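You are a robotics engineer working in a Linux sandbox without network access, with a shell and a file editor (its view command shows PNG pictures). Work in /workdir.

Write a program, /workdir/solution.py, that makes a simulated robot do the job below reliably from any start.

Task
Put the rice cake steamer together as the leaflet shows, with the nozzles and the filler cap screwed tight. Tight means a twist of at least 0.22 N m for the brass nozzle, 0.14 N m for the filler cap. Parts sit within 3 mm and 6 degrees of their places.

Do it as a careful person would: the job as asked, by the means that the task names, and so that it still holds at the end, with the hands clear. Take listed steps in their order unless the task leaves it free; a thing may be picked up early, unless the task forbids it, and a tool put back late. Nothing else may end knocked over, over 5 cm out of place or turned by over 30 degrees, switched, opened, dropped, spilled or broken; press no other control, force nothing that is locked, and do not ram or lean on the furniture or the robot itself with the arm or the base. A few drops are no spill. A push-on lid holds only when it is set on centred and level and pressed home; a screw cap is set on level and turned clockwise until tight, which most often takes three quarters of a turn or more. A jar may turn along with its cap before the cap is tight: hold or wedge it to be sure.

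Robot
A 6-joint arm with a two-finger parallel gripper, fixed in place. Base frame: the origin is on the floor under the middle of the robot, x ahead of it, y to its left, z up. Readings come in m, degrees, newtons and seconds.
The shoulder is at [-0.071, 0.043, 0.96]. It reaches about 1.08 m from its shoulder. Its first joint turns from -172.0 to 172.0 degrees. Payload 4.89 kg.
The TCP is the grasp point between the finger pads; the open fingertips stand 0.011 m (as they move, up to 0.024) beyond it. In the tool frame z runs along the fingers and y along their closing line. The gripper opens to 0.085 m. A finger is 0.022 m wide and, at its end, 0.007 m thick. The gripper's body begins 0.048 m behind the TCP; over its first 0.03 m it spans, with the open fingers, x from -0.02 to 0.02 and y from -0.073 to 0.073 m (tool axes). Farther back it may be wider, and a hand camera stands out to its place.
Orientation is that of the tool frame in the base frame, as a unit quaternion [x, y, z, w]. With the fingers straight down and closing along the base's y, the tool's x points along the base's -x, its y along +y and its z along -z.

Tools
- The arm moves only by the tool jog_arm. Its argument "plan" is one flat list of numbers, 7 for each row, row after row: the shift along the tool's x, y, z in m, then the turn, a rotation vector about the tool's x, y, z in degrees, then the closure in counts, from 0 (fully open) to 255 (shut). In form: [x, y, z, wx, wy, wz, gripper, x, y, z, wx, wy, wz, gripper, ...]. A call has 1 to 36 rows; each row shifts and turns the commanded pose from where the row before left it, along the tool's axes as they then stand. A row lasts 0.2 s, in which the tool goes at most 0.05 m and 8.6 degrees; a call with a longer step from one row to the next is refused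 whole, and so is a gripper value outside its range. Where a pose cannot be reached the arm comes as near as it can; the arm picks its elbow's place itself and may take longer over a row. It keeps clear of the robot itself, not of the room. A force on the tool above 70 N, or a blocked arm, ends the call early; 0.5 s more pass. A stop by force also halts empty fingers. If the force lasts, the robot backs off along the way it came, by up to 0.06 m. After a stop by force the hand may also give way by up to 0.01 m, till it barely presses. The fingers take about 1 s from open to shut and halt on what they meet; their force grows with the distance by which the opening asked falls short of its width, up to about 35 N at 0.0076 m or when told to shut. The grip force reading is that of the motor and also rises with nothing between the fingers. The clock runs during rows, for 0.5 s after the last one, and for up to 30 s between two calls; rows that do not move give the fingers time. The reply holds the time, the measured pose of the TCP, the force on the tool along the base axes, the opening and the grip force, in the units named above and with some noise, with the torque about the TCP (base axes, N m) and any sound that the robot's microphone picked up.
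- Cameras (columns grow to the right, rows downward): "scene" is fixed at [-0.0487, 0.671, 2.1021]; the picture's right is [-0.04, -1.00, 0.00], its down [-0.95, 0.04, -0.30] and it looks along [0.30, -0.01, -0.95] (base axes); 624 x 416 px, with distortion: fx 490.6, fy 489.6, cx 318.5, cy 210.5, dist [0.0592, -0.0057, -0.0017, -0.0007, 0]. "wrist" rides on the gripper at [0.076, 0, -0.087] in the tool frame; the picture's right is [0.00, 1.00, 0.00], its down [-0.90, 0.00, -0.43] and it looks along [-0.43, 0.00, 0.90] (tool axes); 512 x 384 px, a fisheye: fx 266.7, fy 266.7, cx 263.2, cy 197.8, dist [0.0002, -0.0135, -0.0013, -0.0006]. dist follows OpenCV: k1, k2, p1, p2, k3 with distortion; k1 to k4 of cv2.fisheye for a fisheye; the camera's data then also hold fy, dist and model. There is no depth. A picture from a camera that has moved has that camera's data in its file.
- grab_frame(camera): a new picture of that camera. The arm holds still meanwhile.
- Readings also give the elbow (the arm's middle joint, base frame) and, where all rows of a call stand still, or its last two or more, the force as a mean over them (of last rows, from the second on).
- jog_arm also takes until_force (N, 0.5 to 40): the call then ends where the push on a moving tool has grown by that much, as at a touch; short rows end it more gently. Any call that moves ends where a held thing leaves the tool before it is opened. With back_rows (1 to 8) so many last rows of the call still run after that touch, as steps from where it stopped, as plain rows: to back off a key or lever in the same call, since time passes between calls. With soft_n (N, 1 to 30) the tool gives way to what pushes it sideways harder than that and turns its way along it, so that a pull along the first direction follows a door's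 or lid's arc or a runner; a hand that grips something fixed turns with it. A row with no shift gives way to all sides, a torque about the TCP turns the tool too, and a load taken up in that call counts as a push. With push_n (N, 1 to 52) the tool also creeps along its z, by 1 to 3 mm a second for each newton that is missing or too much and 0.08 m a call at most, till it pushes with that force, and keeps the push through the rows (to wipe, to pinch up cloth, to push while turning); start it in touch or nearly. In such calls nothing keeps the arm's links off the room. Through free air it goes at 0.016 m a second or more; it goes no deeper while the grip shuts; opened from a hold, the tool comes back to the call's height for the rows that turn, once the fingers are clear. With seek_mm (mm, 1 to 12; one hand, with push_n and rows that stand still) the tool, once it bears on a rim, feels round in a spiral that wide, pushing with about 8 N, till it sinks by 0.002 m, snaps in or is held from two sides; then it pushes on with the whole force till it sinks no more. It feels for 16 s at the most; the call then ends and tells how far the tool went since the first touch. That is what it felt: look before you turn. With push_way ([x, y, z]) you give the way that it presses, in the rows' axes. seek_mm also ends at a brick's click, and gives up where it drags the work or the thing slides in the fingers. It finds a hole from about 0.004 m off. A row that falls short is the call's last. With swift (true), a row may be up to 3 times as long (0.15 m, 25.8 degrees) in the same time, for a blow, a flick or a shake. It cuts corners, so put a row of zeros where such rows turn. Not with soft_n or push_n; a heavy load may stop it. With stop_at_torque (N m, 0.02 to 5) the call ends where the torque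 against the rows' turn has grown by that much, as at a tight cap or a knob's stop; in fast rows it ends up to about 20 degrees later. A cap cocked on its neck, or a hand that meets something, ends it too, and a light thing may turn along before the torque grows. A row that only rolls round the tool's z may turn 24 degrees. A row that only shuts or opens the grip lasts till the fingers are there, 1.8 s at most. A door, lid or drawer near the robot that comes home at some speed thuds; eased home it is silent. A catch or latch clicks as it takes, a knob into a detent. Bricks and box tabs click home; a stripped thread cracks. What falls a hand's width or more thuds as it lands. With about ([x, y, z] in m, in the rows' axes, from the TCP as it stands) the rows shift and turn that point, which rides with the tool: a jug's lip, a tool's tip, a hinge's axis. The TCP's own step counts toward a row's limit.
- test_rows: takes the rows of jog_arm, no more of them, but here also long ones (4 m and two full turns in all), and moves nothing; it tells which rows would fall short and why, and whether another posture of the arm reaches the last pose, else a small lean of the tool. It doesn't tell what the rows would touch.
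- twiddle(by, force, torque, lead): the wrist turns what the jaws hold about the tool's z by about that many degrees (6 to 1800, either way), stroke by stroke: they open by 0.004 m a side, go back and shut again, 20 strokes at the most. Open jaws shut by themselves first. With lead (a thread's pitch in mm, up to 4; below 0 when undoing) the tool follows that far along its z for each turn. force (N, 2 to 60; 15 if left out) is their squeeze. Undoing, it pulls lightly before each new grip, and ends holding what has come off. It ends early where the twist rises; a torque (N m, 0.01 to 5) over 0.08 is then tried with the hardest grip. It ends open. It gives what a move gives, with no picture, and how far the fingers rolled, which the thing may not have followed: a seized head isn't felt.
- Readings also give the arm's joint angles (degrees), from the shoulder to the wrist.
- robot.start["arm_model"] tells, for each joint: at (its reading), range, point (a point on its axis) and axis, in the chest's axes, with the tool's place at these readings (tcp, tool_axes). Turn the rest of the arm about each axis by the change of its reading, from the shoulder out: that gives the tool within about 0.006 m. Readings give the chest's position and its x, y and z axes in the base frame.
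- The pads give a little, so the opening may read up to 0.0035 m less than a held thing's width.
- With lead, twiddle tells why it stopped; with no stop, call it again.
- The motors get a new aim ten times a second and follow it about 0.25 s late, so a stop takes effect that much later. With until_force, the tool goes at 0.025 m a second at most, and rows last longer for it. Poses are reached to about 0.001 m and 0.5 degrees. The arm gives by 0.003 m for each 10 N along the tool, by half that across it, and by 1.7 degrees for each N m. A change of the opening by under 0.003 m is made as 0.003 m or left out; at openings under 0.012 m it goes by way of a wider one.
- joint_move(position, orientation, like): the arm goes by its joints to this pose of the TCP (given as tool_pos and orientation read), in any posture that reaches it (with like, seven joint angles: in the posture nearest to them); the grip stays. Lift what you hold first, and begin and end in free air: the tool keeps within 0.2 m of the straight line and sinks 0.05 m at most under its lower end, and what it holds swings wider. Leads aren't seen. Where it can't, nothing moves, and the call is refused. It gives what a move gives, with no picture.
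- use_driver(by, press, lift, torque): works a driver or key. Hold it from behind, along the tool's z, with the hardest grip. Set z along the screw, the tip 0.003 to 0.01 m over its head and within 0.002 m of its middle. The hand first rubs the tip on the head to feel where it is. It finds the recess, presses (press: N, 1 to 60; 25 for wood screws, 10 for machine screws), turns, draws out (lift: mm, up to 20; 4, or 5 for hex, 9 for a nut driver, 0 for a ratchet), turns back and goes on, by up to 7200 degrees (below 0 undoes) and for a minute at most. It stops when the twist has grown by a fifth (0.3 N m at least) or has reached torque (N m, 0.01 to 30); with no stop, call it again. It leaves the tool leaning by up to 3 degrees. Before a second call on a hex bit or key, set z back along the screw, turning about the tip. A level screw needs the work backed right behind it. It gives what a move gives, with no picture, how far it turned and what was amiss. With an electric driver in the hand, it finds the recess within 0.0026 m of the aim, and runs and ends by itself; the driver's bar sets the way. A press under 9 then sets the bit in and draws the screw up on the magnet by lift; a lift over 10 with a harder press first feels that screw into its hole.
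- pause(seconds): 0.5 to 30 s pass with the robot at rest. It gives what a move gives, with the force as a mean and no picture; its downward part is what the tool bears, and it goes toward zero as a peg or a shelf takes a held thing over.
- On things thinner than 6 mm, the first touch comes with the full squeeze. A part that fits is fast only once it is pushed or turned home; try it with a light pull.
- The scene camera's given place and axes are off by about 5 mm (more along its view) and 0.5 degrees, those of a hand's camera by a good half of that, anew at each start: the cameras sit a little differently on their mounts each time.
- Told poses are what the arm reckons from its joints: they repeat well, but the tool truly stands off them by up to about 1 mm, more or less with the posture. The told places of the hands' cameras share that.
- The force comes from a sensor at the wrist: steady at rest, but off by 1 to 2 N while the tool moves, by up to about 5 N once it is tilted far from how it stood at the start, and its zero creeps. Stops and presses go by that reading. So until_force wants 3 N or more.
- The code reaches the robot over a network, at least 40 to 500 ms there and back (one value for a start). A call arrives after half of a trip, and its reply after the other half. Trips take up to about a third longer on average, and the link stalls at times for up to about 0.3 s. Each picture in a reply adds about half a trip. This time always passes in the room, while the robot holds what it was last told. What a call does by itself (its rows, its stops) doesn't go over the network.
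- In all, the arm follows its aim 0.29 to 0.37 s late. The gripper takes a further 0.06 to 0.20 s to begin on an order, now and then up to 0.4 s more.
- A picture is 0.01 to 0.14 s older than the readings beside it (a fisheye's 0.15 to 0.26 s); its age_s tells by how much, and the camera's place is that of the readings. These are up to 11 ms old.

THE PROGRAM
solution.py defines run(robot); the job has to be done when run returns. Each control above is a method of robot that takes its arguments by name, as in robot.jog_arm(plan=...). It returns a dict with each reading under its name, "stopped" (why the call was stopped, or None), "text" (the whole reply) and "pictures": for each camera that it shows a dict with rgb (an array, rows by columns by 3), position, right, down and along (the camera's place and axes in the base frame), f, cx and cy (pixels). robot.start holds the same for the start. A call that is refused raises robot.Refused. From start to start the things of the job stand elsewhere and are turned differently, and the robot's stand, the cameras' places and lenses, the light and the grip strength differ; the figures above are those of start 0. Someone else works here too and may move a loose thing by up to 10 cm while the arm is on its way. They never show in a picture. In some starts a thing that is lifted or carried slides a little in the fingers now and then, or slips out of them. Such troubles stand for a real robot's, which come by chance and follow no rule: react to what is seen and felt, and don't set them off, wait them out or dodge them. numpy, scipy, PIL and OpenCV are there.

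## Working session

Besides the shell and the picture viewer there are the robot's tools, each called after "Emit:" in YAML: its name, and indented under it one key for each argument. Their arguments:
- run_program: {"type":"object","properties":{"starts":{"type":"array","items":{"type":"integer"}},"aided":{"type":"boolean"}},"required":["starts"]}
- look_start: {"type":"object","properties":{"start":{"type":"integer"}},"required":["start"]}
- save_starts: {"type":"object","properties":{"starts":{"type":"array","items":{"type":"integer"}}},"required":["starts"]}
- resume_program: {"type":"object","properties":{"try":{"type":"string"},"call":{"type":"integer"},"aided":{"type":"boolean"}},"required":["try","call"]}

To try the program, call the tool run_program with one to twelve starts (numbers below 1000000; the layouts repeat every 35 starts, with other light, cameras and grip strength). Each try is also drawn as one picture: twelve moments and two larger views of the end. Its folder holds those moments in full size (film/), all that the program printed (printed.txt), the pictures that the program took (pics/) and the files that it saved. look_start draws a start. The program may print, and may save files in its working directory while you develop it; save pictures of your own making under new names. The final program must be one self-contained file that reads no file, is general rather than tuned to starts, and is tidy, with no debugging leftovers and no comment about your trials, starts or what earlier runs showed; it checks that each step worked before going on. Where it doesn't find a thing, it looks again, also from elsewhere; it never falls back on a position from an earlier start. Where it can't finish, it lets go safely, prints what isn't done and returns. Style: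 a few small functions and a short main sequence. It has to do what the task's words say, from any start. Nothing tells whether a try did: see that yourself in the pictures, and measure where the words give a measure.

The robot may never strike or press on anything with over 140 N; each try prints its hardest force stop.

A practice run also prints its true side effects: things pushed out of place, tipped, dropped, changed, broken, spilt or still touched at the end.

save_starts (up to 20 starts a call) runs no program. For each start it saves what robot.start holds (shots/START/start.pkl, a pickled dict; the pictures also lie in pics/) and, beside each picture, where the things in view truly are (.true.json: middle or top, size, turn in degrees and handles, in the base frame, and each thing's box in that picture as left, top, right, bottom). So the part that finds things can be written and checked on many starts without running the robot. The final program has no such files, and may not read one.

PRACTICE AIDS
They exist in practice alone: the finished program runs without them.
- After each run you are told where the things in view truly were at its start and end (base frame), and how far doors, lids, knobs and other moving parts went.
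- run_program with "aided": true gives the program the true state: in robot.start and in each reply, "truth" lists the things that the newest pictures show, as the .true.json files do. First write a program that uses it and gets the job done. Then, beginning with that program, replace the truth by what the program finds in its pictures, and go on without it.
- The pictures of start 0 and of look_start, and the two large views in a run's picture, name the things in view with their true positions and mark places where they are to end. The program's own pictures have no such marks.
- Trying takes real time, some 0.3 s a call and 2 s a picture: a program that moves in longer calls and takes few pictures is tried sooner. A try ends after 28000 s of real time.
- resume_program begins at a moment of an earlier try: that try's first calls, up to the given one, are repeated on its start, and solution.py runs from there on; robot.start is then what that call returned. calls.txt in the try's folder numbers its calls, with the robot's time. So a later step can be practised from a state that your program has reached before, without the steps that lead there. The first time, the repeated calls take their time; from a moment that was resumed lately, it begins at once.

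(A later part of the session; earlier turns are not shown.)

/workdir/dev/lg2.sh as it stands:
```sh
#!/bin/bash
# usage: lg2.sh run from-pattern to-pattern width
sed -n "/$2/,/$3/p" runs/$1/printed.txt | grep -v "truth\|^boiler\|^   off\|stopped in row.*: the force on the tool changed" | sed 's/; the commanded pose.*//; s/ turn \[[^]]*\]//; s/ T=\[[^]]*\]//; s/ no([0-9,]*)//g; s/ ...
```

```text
truly, at the start (base frame, m): steamer boiler middle [0.508, 0.68, 0.788], turned 75.0 degrees; drip dish middle [0.324, 0.911, 0.752], turned -16.0 degrees; bamboo tube middle [0.638, 0.494, 0.799], turned -51.0 degrees; rattan sleeve middle [0.571, 0.439, 0.764], turned -51.0 degrees; bamboo tube middle [0.684, 0.438, 0.799], turned -11.0 degrees; rattan sleeve middle [0.616, 0.383, 0.764], turned -51.0 degrees; bamboo tube middle [0.739, 0.395, 0.799], turned -74.0 degrees; rattan sleeve middle [0.662, 0.327, 0.764], turned -51.0 degrees; push stick middle [0.781, 0.453, 0.813], turned -51.0 degrees; brass nozzle middle [0.186, 0.86, 0.76], turned -41.0 degrees; brass nozzle middle [0.238, 0.814, 0.76], turned -41.0 degrees; brass nozzle middle [0.291, 0.767, 0.76], turned -41.0 degrees; filler cap middle [0.718, 0.53, 0.755], turned -51.0 degrees
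truly, at the end (base frame, m): steamer boiler middle [0.508, 0.68, 0.788], turned 75.0 degrees; drip dish middle [0.51, 0.68, 0.826], turned -45.0 degrees; bamboo tube middle [0.524, 0.628, 0.888], turned -35.0 degrees; rattan sleeve middle [0.548, 0.718, 0.893], turned 20.0 degrees; bamboo tube middle [0.458, 0.693, 0.888], turned 15.0 degrees; rattan sleeve middle [0.458, 0.694, 0.893], turned -26.0 degrees; bamboo tube middle [0.548, 0.718, 0.888], turned -55.0 degrees; rattan sleeve middle [0.524, 0.628, 0.893], turned -25.0 degrees; push stick middle [0.418, 0.636, 0.827], turned 14.0 degrees; brass nozzle middle [0.548, 0.718, 0.837], turned 15.0 degrees; brass nozzle middle [0.525, 0.627, 0.837], turned -83.0 degrees; brass nozzle middle [0.458, 0.693, 0.837], turned -23.0 degrees; filler cap middle [0.51, 0.679, 0.833], turned 1.0 degrees; drip dish tray middle [0.298, 0.881, 0.747], turned -41.0 degrees; bamboo tube tray middle [0.68, 0.435, 0.752], turned -51.0 degrees; leaflet middle [0.74, 0.908, 0.873], turned -45.0 degrees
-0.1 -0. ] turn [ 0.   0.  -1.1] lean 0.0  [v98]
    check stick q 0.99 moved [ 0.6 -0.9 -1.1] turn [ 0.2 -0.   0. ] lean 0.2 err [ 0.5 -0.  -1.6] tilt 0 [v99]
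== saved stick done call 416 t=915 real=2993 cpu=182
                                                                                                                                                                                                                                                                                                                                                                                                                                                                                                                                                                                                                                                                                                                                                                                                                                                                                                                                                                                                                                                                                                                                                                                                                                                                                                                                                                                                                                                                                                                                                                                                                                                                                                                                                                                                                                                                                                                                                                                                                                                                                                                                                                                    
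twists 0.39 0.38 0.40 0.24 left 0 real 3004
t=89 the arm was stopped (stopped in row 4: the held thing left the tool; t
t=438 drill: cap from 60 tilt 7
t=590 drill: tube from 38 tilt 12

start 43: the program ran to its end; ended at 1231 s after 476 calls; force stops 0; side effects: none; picture: runs/016_start43/film.png
truly, at the start (base frame, m): steamer boiler middle [0.448, 0.614, 0.788], turned -37.0 degrees; drip dish middle [0.24, 0.82, 0.752], turned -20.0 degrees; bamboo tube middle [0.575, 0.436, 0.799], turned -45.0 degrees; rattan sleeve middle [0.513, 0.375, 0.764], turned -45.0 degrees; bamboo tube middle [0.641, 0.402, 0.799], turned -113.0 degrees; rattan sleeve middle [0.564, 0.324, 0.764], turned -45.0 degrees; bamboo tube middle [0.677, 0.334, 0.799], turned 35.0 degrees; rattan sleeve middle [0.615, 0.273, 0.764], turned -45.0 degrees; push stick middle [0.721, 0.41, 0.813], turned -45.0 degrees; brass nozzle middle [0.099, 0.778, 0.76], turned -45.0 degrees; brass nozzle middle [0.115, 0.721, 0.76], turned 35.0 degrees; brass nozzle middle [0.198, 0.679, 0.76], turned -45.0 degrees; filler cap middle [0.651, 0.481, 0.755], turned -45.0 degrees; bamboo tube tray middle [0.622, 0.382, 0.752], turned -45.0 degrees
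truly, at the end (base frame, m): steamer boiler middle [0.448, 0.615, 0.788], turned -38.0 degrees; drip dish middle [0.446, 0.614, 0.826], turned -38.0 degrees; bamboo tube middle [0.393, 0.621, 0.888], turned -92.0 degrees; rattan sleeve middle [0.48, 0.656, 0.893], turned -19.0 degrees; bamboo tube middle [0.48, 0.656, 0.888], turned -90.0 degrees; rattan sleeve middle [0.393, 0.622, 0.893], turned -12.0 degrees; bamboo tube middle [0.467, 0.563, 0.888], turned 58.0 degrees; rattan sleeve middle [0.467, 0.564, 0.893], turned -14.0 degrees; push stick middle [0.442, 0.716, 0.827], turned -13.0 degrees; brass nozzle middle [0.393, 0.621, 0.837], turned -30.0 degrees; brass nozzle middle [0.467, 0.563, 0.837], turned 12.0 degrees; brass nozzle middle [0.48, 0.656, 0.837], turned 81.0 degrees; filler cap middle [0.446, 0.613, 0.833], turned 11.0 degrees; leaflet middle [0.722, 0.736, 0.873], turned -34.0 degrees; drip dish tray middle [0.212, 0.793, 0.747], turned -45.0 degrees
   check stick q 0.95 moved [-1.  -0.2 -1.7] turn [-0.2 -0.2  0. ] lean 0.3 err [ 0.8 -0.  -2.6] tilt 0 [v115]
== saved stick done call 474 t=1225 real=4444 cpu=250
                                                                                                                                                                                                                                                                                                                                                                                                                                                                                                                                                                                                                                                                                                                                                                                                                                                                                                                                                                                                                                                                                                                                                                                                                                                                                         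                                                                                                                                                                                                                                                                                                                                                                                                                                                                                                                                                                                                                                                                                                                                                                                                                                                                                           
twists 0.38 0.51 0.43 0.25 left 0 real 4459
t=135 drill: nozzle from 31 tilt 24
t=182 the arm was stopped (stopped in row 5: the held thing left the tool; t
t=747 drill: tube from 48 tilt 15
t=992 the sleeve is no longer where it was

start 45: the program ran to its end; ended at 871 s after 404 calls; force stops 0; side effects: none; picture: runs/016_start45/film.png
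truly, at the start (base frame, m): steamer boiler middle [0.533, 0.689, 0.788], turned -39.0 degrees; drip dish middle [0.36, 0.955, 0.752], turned -13.0 degrees; bamboo tube middle [0.688, 0.556, 0.799], turned -46.0 degrees; rattan sleeve middle [0.626, 0.495, 0.764], turned -46.0 degrees; bamboo tube middle [0.738, 0.504, 0.799], turned -6.0 degrees; rattan sleeve middle [0.676, 0.443, 0.764], turned -46.0 degrees; bamboo tube middle [0.788, 0.453, 0.799], turned 34.0 degrees; rattan sleeve middle [0.726, 0.392, 0.764], turned -46.0 degrees; push stick middle [0.834, 0.528, 0.813], turned -46.0 degrees; brass nozzle middle [0.224, 0.896, 0.76], turned -38.0 degrees; brass nozzle middle [0.279, 0.853, 0.76], turned -38.0 degrees; brass nozzle middle [0.334, 0.81, 0.76], turned -38.0 degrees; filler cap middle [0.764, 0.599, 0.755], turned -46.0 degrees
truly, at the end (base frame, m): steamer boiler middle [0.532, 0.689, 0.788], turned -39.0 degrees; drip dish middle [0.53, 0.686, 0.826], turned -40.0 degrees; bamboo tube middle [0.564, 0.729, 0.888], turned 2.0 degrees; rattan sleeve middle [0.551, 0.636, 0.893], turned -35.0 degrees; bamboo tube middle [0.477, 0.695, 0.888], turned 11.0 degrees; rattan sleeve middle [0.478, 0.695, 0.893], turned -20.0 degrees; bamboo tube middle [0.551, 0.636, 0.888], turned 48.0 degrees; rattan sleeve middle [0.565, 0.729, 0.893], turned 46.0 degrees; push stick middle [0.529, 0.79, 0.827], turned -24.0 degrees; brass nozzle middle [0.55, 0.636, 0.837], turned -43.0 degrees; brass nozzle middle [0.565, 0.729, 0.837], turned -132.0 degrees; brass nozzle middle [0.478, 0.696, 0.837], turned -19.0 degrees; filler cap middle [0.531, 0.687, 0.833], turned 15.0 degrees; leaflet middle [0.804, 0.855, 0.873], turned -34.0 degrees; drip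 dish tray middle [0.335, 0.923, 0.747], turned -38.0 degrees; bamboo tube tray middle [0.734, 0.501, 0.752], turned -46.0 degrees
T=[ 0.06 -0.13  0.02] w=13.5 sq=42
    boiler boiler q 0.81 moved [-0.1  0.2  0. ] turn [ 0.   0.  -0.2] lean 0.0  [v93]
    check stick q 0.97 moved [ 0.8  0.6 -0.9] turn [-0.2 -0.  -0. ] lean 0.2 err [ 0.1 -0.5 -1. ] tilt 0 [v94]
== saved stick done call 402 t=866 real=2910 cpu=119
                                                                                                                                                                                                                                                                                                                                                                                                                                                                                                                                                                                                                                                                                                                                                                                                                                                                                                                                                                                                                                                                                                                                                                                                                                                                                                                                                                                                                                                                                                                                                                                                                                                                                                                                                                                                                                                                                                                                                                                                                                                                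                                                                                                                    
twists 0.32 0.35 0.44 0.22 left 0 real 2921
t=223 drill: nozzle from 28 tilt 25
t=576 drill: tube from 41 tilt 22

start 35: the program ran to its end; ended at 1035 s after 436 calls; force stops 0; side effects: none; picture: runs/016_start35/film.png
truly, at the start (base frame, m): steamer boiler middle [0.463, 0.773, 0.788], turned -26.0 degrees; drip dish middle [0.248, 0.969, 0.752], turned -16.0 degrees; bamboo tube middle [0.575, 0.575, 0.799], turned -47.0 degrees; rattan sleeve middle [0.511, 0.515, 0.764], turned -47.0 degrees; bamboo tube middle [0.624, 0.522, 0.799], turned -7.0 degrees; rattan sleeve middle [0.56, 0.463, 0.764], turned -47.0 degrees; bamboo tube middle [0.673, 0.469, 0.799], turned 33.0 degrees; rattan sleeve middle [0.602, 0.415, 0.764], turned 51.0 degrees; push stick middle [0.72, 0.543, 0.813], turned -47.0 degrees; brass nozzle middle [0.11, 0.917, 0.76], turned -41.0 degrees; brass nozzle middle [0.163, 0.871, 0.76], turned -41.0 degrees; brass nozzle middle [0.215, 0.825, 0.76], turned -41.0 degrees; filler cap middle [0.652, 0.617, 0.755], turned -47.0 degrees
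truly, at the end (base frame, m): steamer boiler middle [0.462, 0.772, 0.788], turned -27.0 degrees; drip dish middle [0.46, 0.771, 0.826], turned -27.0 degrees; bamboo tube middle [0.49, 0.725, 0.888], turned -34.0 degrees; rattan sleeve middle [0.49, 0.725, 0.893], turned -34.0 degrees; bamboo tube middle [0.406, 0.768, 0.888], turned 11.0 degrees; rattan sleeve middle [0.407, 0.768, 0.893], turned -24.0 degrees; bamboo tube middle [0.485, 0.818, 0.888], turned 97.0 degrees; rattan sleeve middle [0.485, 0.819, 0.893], turned 134.0 degrees; push stick middle [0.436, 0.869, 0.827], turned 146.0 degrees; brass nozzle middle [0.485, 0.819, 0.837], turned -104.0 degrees; brass nozzle middle [0.49, 0.725, 0.837], turned -74.0 degrees; brass nozzle middle [0.407, 0.767, 0.837], turned -14.0 degrees; filler cap middle [0.461, 0.77, 0.833], turned -25.0 degrees; leaflet middle [0.597, 1.004, 0.873], turned -44.0 degrees; drip dish tray middle [0.222, 0.939, 0.747], turned -41.0 degrees
] T=[-0.15  0.06 -0.03] w=14.1 sq=23
    boiler boiler q 0.82 moved [-0.  -0.2  0. ] turn [0.  0.  0.1] lean 0.0  [v103]
    check stick q 0.94 moved [ 1.6  0.9 -1.4] turn [-0.2 -0.  -0. ] lean 0.2 err [ 2.7  1.7 -1.3] tilt 0 [v104]
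== saved stick done call 434 t=1030 real=3654 cpu=209
                                                                                                                                                                                                                                                                                                                                                                                                                                                                                                                                                                                                                                                                                                                                                                                                                                                                                                                                                                                                                                                                                                                                                                                                                                                                                                                                                                                                                                                                                                                                                                                                                                                                                                                                                                                                                                                                                                                                                                                                                                                                                                                                                                                    
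twists 0.30 0.35 0.37 0.22 left 0 real 3667
t=552 drill: tube from 38 tilt 18
t=837 drill: stick from 66 tilt 9

start 47: the program ran to its end; ended at 1054 s after 434 calls; force stops 0; side effects: none; picture: runs/016_start47/film.png
truly, at the start (base frame, m): steamer boiler middle [0.551, 0.674, 0.788], turned 27.0 degrees; drip dish middle [0.394, 0.902, 0.752], turned -20.0 degrees; bamboo tube middle [0.716, 0.507, 0.799], turned -45.0 degrees; rattan sleeve middle [0.655, 0.446, 0.764], turned -45.0 degrees; bamboo tube middle [0.776, 0.483, 0.799], turned 113.0 degrees; rattan sleeve middle [0.706, 0.395, 0.764], turned -45.0 degrees; bamboo tube middle [0.818, 0.405, 0.799], turned 35.0 degrees; rattan sleeve middle [0.756, 0.344, 0.764], turned -45.0 degrees; push stick middle [0.862, 0.481, 0.813], turned -45.0 degrees; brass nozzle middle [0.252, 0.86, 0.76], turned -45.0 degrees; brass nozzle middle [0.296, 0.791, 0.76], turned 142.0 degrees; brass nozzle middle [0.35, 0.761, 0.76], turned -45.0 degrees; filler cap middle [0.792, 0.552, 0.755], turned -45.0 degrees
truly, at the end (base frame, m): steamer boiler middle [0.55, 0.674, 0.788], turned 27.0 degrees; drip dish middle [0.552, 0.672, 0.826], turned -93.0 degrees; bamboo tube middle [0.523, 0.626, 0.888], turned -29.0 degrees; rattan sleeve middle [0.605, 0.667, 0.893], turned -68.0 degrees; bamboo tube middle [0.527, 0.72, 0.888], turned 140.0 degrees; rattan sleeve middle [0.523, 0.626, 0.893], turned -28.0 degrees; bamboo tube middle [0.605, 0.668, 0.888], turned 51.0 degrees; rattan sleeve middle [0.528, 0.719, 0.893], turned -38.0 degrees; push stick middle [0.909, 0.417, 0.761], turned -161.0 degrees; brass nozzle middle [0.605, 0.669, 0.837], turned 171.0 degrees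; brass nozzle middle [0.522, 0.626, 0.837], turned 51.0 degrees; brass nozzle middle [0.527, 0.72, 0.837], turned -75.0 degrees; filler cap middle [0.551, 0.672, 0.833], turned 23.0 degrees; bamboo tube tray middle [0.764, 0.453, 0.752], turned -45.0 degrees
 0.837], 0), ('brass nozzle', [0.527, 0.72, 0.837], 0), ('filler cap', [0.551, 0.672, 0.833], 0)]
Not done: stick
                                                                                                                                                                                                                                                                                                                                                                                                                                                                                                                                                                                                                                                                                                                                                                                                                                                                                                                                                                                                                                                                                                                                                                                                                                                                                                                                                                                                                                                                                                                                                                                                                                                                                                                                                                                                                                                                                                                                                                                                                                                                                                          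                                                                          
twists 0.41 0.37 0.44 0.22 left 1 real 3386
t=701 drill: sleeve from 36 tilt 5
t=810 drill: stick from 47 tilt 21
t=841 the stick cannot be reached
t=889 the stick cannot be reached
t=941 the stick cannot be reached
t=987 the stick cannot be reached
t=1030 the stick cannot be reached

start 54: the program ran to its end; ended at 1104 s after 423 calls; force stops 0; side effects: none; picture: runs/016_start54/film.png
truly, at the start (base frame, m): steamer boiler middle [0.464, 0.659, 0.788], turned 65.0 degrees; drip dish middle [0.228, 0.901, 0.752], turned 7.0 degrees; bamboo tube middle [0.6, 0.459, 0.799], turned -50.0 degrees; rattan sleeve middle [0.534, 0.403, 0.764], turned -50.0 degrees; bamboo tube middle [0.647, 0.404, 0.799], turned -10.0 degrees; rattan sleeve middle [0.581, 0.348, 0.764], turned -50.0 degrees; bamboo tube middle [0.694, 0.35, 0.799], turned 30.0 degrees; rattan sleeve middle [0.627, 0.293, 0.764], turned -50.0 degrees; push stick middle [0.744, 0.421, 0.813], turned -50.0 degrees; brass nozzle middle [0.121, 0.799, 0.76], turned -18.0 degrees; brass nozzle middle [0.188, 0.777, 0.76], turned -18.0 degrees; brass nozzle middle [0.254, 0.755, 0.76], turned -18.0 degrees; filler cap middle [0.679, 0.498, 0.755], turned -50.0 degrees
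truly, at the end (base frame, m): steamer boiler middle [0.464, 0.658, 0.788], turned 65.0 degrees; drip dish middle [0.466, 0.657, 0.826], turned -55.0 degrees; bamboo tube middle [0.417, 0.681, 0.888], turned -26.0 degrees; rattan sleeve middle [0.511, 0.687, 0.893], turned -26.0 degrees; bamboo tube middle [0.511, 0.688, 0.888], turned 14.0 degrees; rattan sleeve middle [0.472, 0.603, 0.893], turned -35.0 degrees; bamboo tube middle [0.471, 0.603, 0.888], turned 67.0 degrees; rattan sleeve middle [0.417, 0.68, 0.893], turned -10.0 degrees; push stick middle [0.366, 0.631, 0.827], turned 5.0 degrees; brass nozzle middle [0.51, 0.688, 0.837], turned -139.0 degrees; brass nozzle middle [0.47, 0.603, 0.837], turned -78.0 degrees; brass nozzle middle [0.417, 0.68, 0.837], turned -21.0 degrees; filler cap middle [0.466, 0.657, 0.833], turned 11.0 degrees; drip dish tray middle [0.216, 0.863, 0.747], turned -18.0 degrees; bamboo tube tray middle [0.643, 0.401, 0.752], turned -50.0 degrees
  boiler boiler q 0.80 moved [ 0.3 -0.5  0. ] turn [ 0.   0.  -1.2] lean 0.0  [v97]
    check stick q 0.93 moved [-0.5 -1.3 -1.4] turn [ 0.1 -0.2 -0. ] lean 0.2 err [ 1.2 -0.8 -1.8] tilt 0 [v98]
== saved stick done call 421 t=1098 real=3583 cpu=202
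                                                                                                                                                                                                                                                                                                                                                                                                                                                                                                                                                                                                                                                                                                                                                                                                                                                                                                                                                                                                                                                                                                                                                                                                                                                                                                                                                                                                                                                                                                                                                                                                                                                                                                                                                                                                                                                                                                                                                                                                                                                                                                                                                                                    
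twists 0.45 0.36 0.47 0.24 left 0 real 3597
t=248 drill: nozzle from 46 tilt 11
t=690 drill: tube from 68 tilt 23
t=896 drill: sleeve from 34 tilt 18

start 38: the program ran to its end; ended at 905 s after 431 calls; force stops 0; side effects: none; picture: runs/016_start38/film.png
truly, at the start (base frame, m): steamer boiler middle [0.403, 0.713, 0.788], turned -89.0 degrees; drip dish middle [0.205, 0.926, 0.752], turned -20.0 degrees; bamboo tube middle [0.54, 0.542, 0.799], turned -45.0 degrees; rattan sleeve middle [0.478, 0.481, 0.764], turned -45.0 degrees; bamboo tube middle [0.59, 0.491, 0.799], turned -5.0 degrees; rattan sleeve middle [0.529, 0.43, 0.764], turned -45.0 degrees; bamboo tube middle [0.624, 0.425, 0.799], turned 106.0 degrees; rattan sleeve middle [0.553, 0.36, 0.764], turned -45.0 degrees; push stick middle [0.686, 0.516, 0.813], turned -45.0 degrees; brass nozzle middle [0.064, 0.884, 0.76], turned -45.0 degrees; brass nozzle middle [0.113, 0.834, 0.76], turned -45.0 degrees; brass nozzle middle [0.163, 0.785, 0.76], turned -45.0 degrees; filler cap middle [0.615, 0.587, 0.755], turned -45.0 degrees; drip dish tray middle [0.177, 0.898, 0.747], turned -45.0 degrees
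truly, at the end (base frame, m): steamer boiler middle [0.402, 0.714, 0.788], turned -89.0 degrees; drip dish middle [0.4, 0.714, 0.826], turned -89.0 degrees; bamboo tube middle [0.374, 0.666, 0.888], turned -24.0 degrees; rattan sleeve middle [0.373, 0.759, 0.893], turned -24.0 degrees; bamboo tube middle [0.454, 0.714, 0.888], turned 16.0 degrees; rattan sleeve middle [0.454, 0.713, 0.893], turned -24.0 degrees; bamboo tube middle [0.372, 0.76, 0.888], turned 136.0 degrees; rattan sleeve middle [0.375, 0.666, 0.893], turned -14.0 degrees; push stick middle [0.476, 0.78, 0.827], turned 142.0 degrees; brass nozzle middle [0.454, 0.714, 0.837], turned -32.0 degrees; brass nozzle middle [0.372, 0.76, 0.837], turned -90.0 degrees; brass nozzle middle [0.374, 0.666, 0.837], turned 29.0 degrees; filler cap middle [0.4, 0.714, 0.833], turned -24.0 degrees; leaflet middle [0.555, 0.949, 0.873], turned -48.0 degrees; bamboo tube tray middle [0.587, 0.488, 0.752], turned -45.0 degrees; drip dish tray middle [0.177, 0.898, 0.747], turned -45.0 degrees
 boiler q 0.85 moved [ 0.5  0.1 -0. ] turn [ 0.   0.  -0.5] lean 0.0  [v102]
    check stick q 0.96 moved [-1.8  0.7 -0.9] turn [-0.1  0.1 -0. ] lean 0.1 err [-0.7  0.2 -1.6] tilt 0 [v103]
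== saved stick done call 429 t=900 real=2987 cpu=164
                                                                                                                                                                                                                                                                                                                                                                                                                                                                                                                                                                                                                                                                                                                                                                                                                                                                                                                                                                                                                                                                                                                                                                                                                                                                                                                                                                                                                                                                                                                                                                                                                                                                                                                                                                                                                                                                                                                                                                                                                                                                                                                                                                                    
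twists 0.55 0.45 0.36 0.23 left 0 real 2998
t=118 drill: nozzle from 43 tilt 18
t=735 drill: stick from 67 tilt 26
t=781 the stick is no longer where it was
```

```bash
cd /workdir && ls runs/016_start36 | grep -v "^v[0-9]\|^state"; dev/lg2.sh 016_start36 "drill: nozzle" "Not done" 150 | grep -v "stroke\|boiler boiler" | tail -32; ls runs/016_start36 | grep "trouble_wrist.jpg\|askew.*jpg"; ls runs/016_start47 | grep "trouble_wrist.jpg"
```

```text
calls.txt
film
film.png
pics
printed.txt
solution.py
 0.05 0.22 0.21 0.38 idle 0.04 t=474.4 p=[434.4 827.1 848.7] F=[0.5 1.3 0.4] w=35.1 sq=38
 twist 0.375
== saved nozzle done call 189 t=478 real=1546 cpu=50
 loose no(265,845 L110) tu(592,600) tu(687,492) tu(640,546) sl(527,543) sl(622,435) sl(575,489) st(736,565)
plan nozzle (265,845) cost 10.9 tilt -90 pick slack 53 roll 70 place slack 52 roll 81
 pick nozzle q 0.89 moved [-0.1 -0.1 0.6] lean 110.1 err [-0.3 -0.6 0.1] tilt 111 [v29]
 askew nozzle q 0.95 moved [-0.3 -0.2 1.9] lean 110.1 err [-0.4 -0.6 1.4] tilt 111 [v30]
Trouble: something is in the way of the fingers
 TROUBLE call 195 t=506.5 p=[292.7 839.1 778.1] F=[ 0.5 -0.2 1.1] w=37.5 sq=0
 loose no(265,845 L109) tu(592,600) tu(687,492) tu(640,546) sl(527,543) sl(622,435) sl(575,489) st(736,565)
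Trouble: the nozzle cannot be reached
 TROUBLE call 204 t=531.3 p=[ 301.6 809.8 1008.8] F=[0.6 1.1 0.5] w=37.5 sq=0
 loose no(265,845 L109) tu(592,600) tu(687,492) tu(640,546) sl(527,543) sl(622,435) sl(575,489) st(736,565)
Trouble: the nozzle cannot be reached
 TROUBLE call 214 t=569.2 p=[ 309.6 778.2 1000.5] F=[0.7 0.7 0.3] w=37.5 sq=0
 loose no(265,845 L109) tu(687,492) tu(640,546) tu(592,600) sl(527,543) sl(622,435) sl(575,489) st(736,565)
Trouble: the nozzle cannot be reached
 TROUBLE call 224 t=598.8 p=[ 271.6 812.4 1009.3] F=[ 0.3 1.3 -0.3] w=37.5 sq=0
 loose no(266,846 L106) tu(687,492) tu(640,546) tu(592,600) sl(527,543) sl(622,435) sl(575,489) st(736,565)
Trouble: the nozzle cannot be reached
 TROUBLE call 234 t=629.0 p=[ 245.4 826. 1010.3] F=[0.4 0.9 0. ] w=37.5 sq=0
 loose no(265,845 L109) tu(687,492) tu(640,546) tu(592,600) sl(527,543) sl(622,435) sl(575,489) st(736,565)
Trouble: the nozzle cannot be reached
 TROUBLE call 244 t=664.2 p=[ 303.1 810.2 1009.2] F=[0.8 0.7 1.2] w=37.5 sq=0
Not done: nozzle, cap, tube, sleeve, stick
t=291 drill: nozzle from 54 tilt 23
t=506 something is in the way of the fingers
t=531 the nozzle cannot be reached
t=569 the nozzle cannot be reached
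t=599 the nozzle cannot be reached
t=629 the nozzle cannot be reached
t=664 the nozzle cannot be reached
v019_trouble_wrist.jpg
v030_askew_nozzle.jpg
v031_trouble_wrist.jpg
v034_trouble_wrist.jpg
v037_trouble_wrist.jpg
v040_trouble_wrist.jpg
v043_trouble_wrist.jpg
v046_trouble_wrist.jpg
v075_trouble_wrist.jpg
v086_trouble_wrist.jpg
v089_trouble_wrist.jpg
v092_trouble_wrist.jpg
v095_trouble_wrist.jpg
v098_trouble_wrist.jpg
v101_trouble_wrist.jpg
```

```bash
cd /workdir && dev/lg2.sh 016_start47 "drill: stick" "Not done" 150 | grep -v "stroke\|boiler boiler" | head -12; python3 - <<'EOF'
import cv2,glob,numpy as np
fs=['runs/016_start36/v029_pick_nozzle.jpg','runs/016_start36/v028_loose.jpg',sorted(glob.glob('runs/016_start47/v*loose.jpg'))[-1],sorted(glob.glob('runs/016_start47/v*trouble_scene.jpg'))[-1]]
ims=[cv2.resize(cv2.imread(f),(768,576)) for f in fs]
cv2.imwrite('dev/a.png',np.vstack([np.hstack(ims[:2]),np.hstack(ims[2:])]))
EOF
```

```text
Trouble: drill: stick from 47 tilt 21
 TROUBLE call 380 t=810.2 p=[869.5 446.6 945.3] F=[-0.2 1.2 0.1] w=0.0 sq=18
 loose st(870,471 L100)
Trouble: the stick cannot be reached
 TROUBLE call 390 t=841.3 p=[ 794.8 420.2 1010. ] F=[ 0. -0.1 0.8] w=7.9 sq=0
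 loose st(868,472 L94)
Trouble: the stick cannot be reached
 TROUBLE call 400 t=889.1 p=[880.6 351.9 999.7] F=[-0.2 0.6 1. ] w=7.9 sq=0
 loose st(871,474 L97)
Trouble: the stick cannot be reached
 TROUBLE call 410 t=940.8 p=[ 863.8 394.7 1009.9] F=[-0.1 0.4 0.8] w=7.9 sq=0
 loose st(871,475 L94)
```

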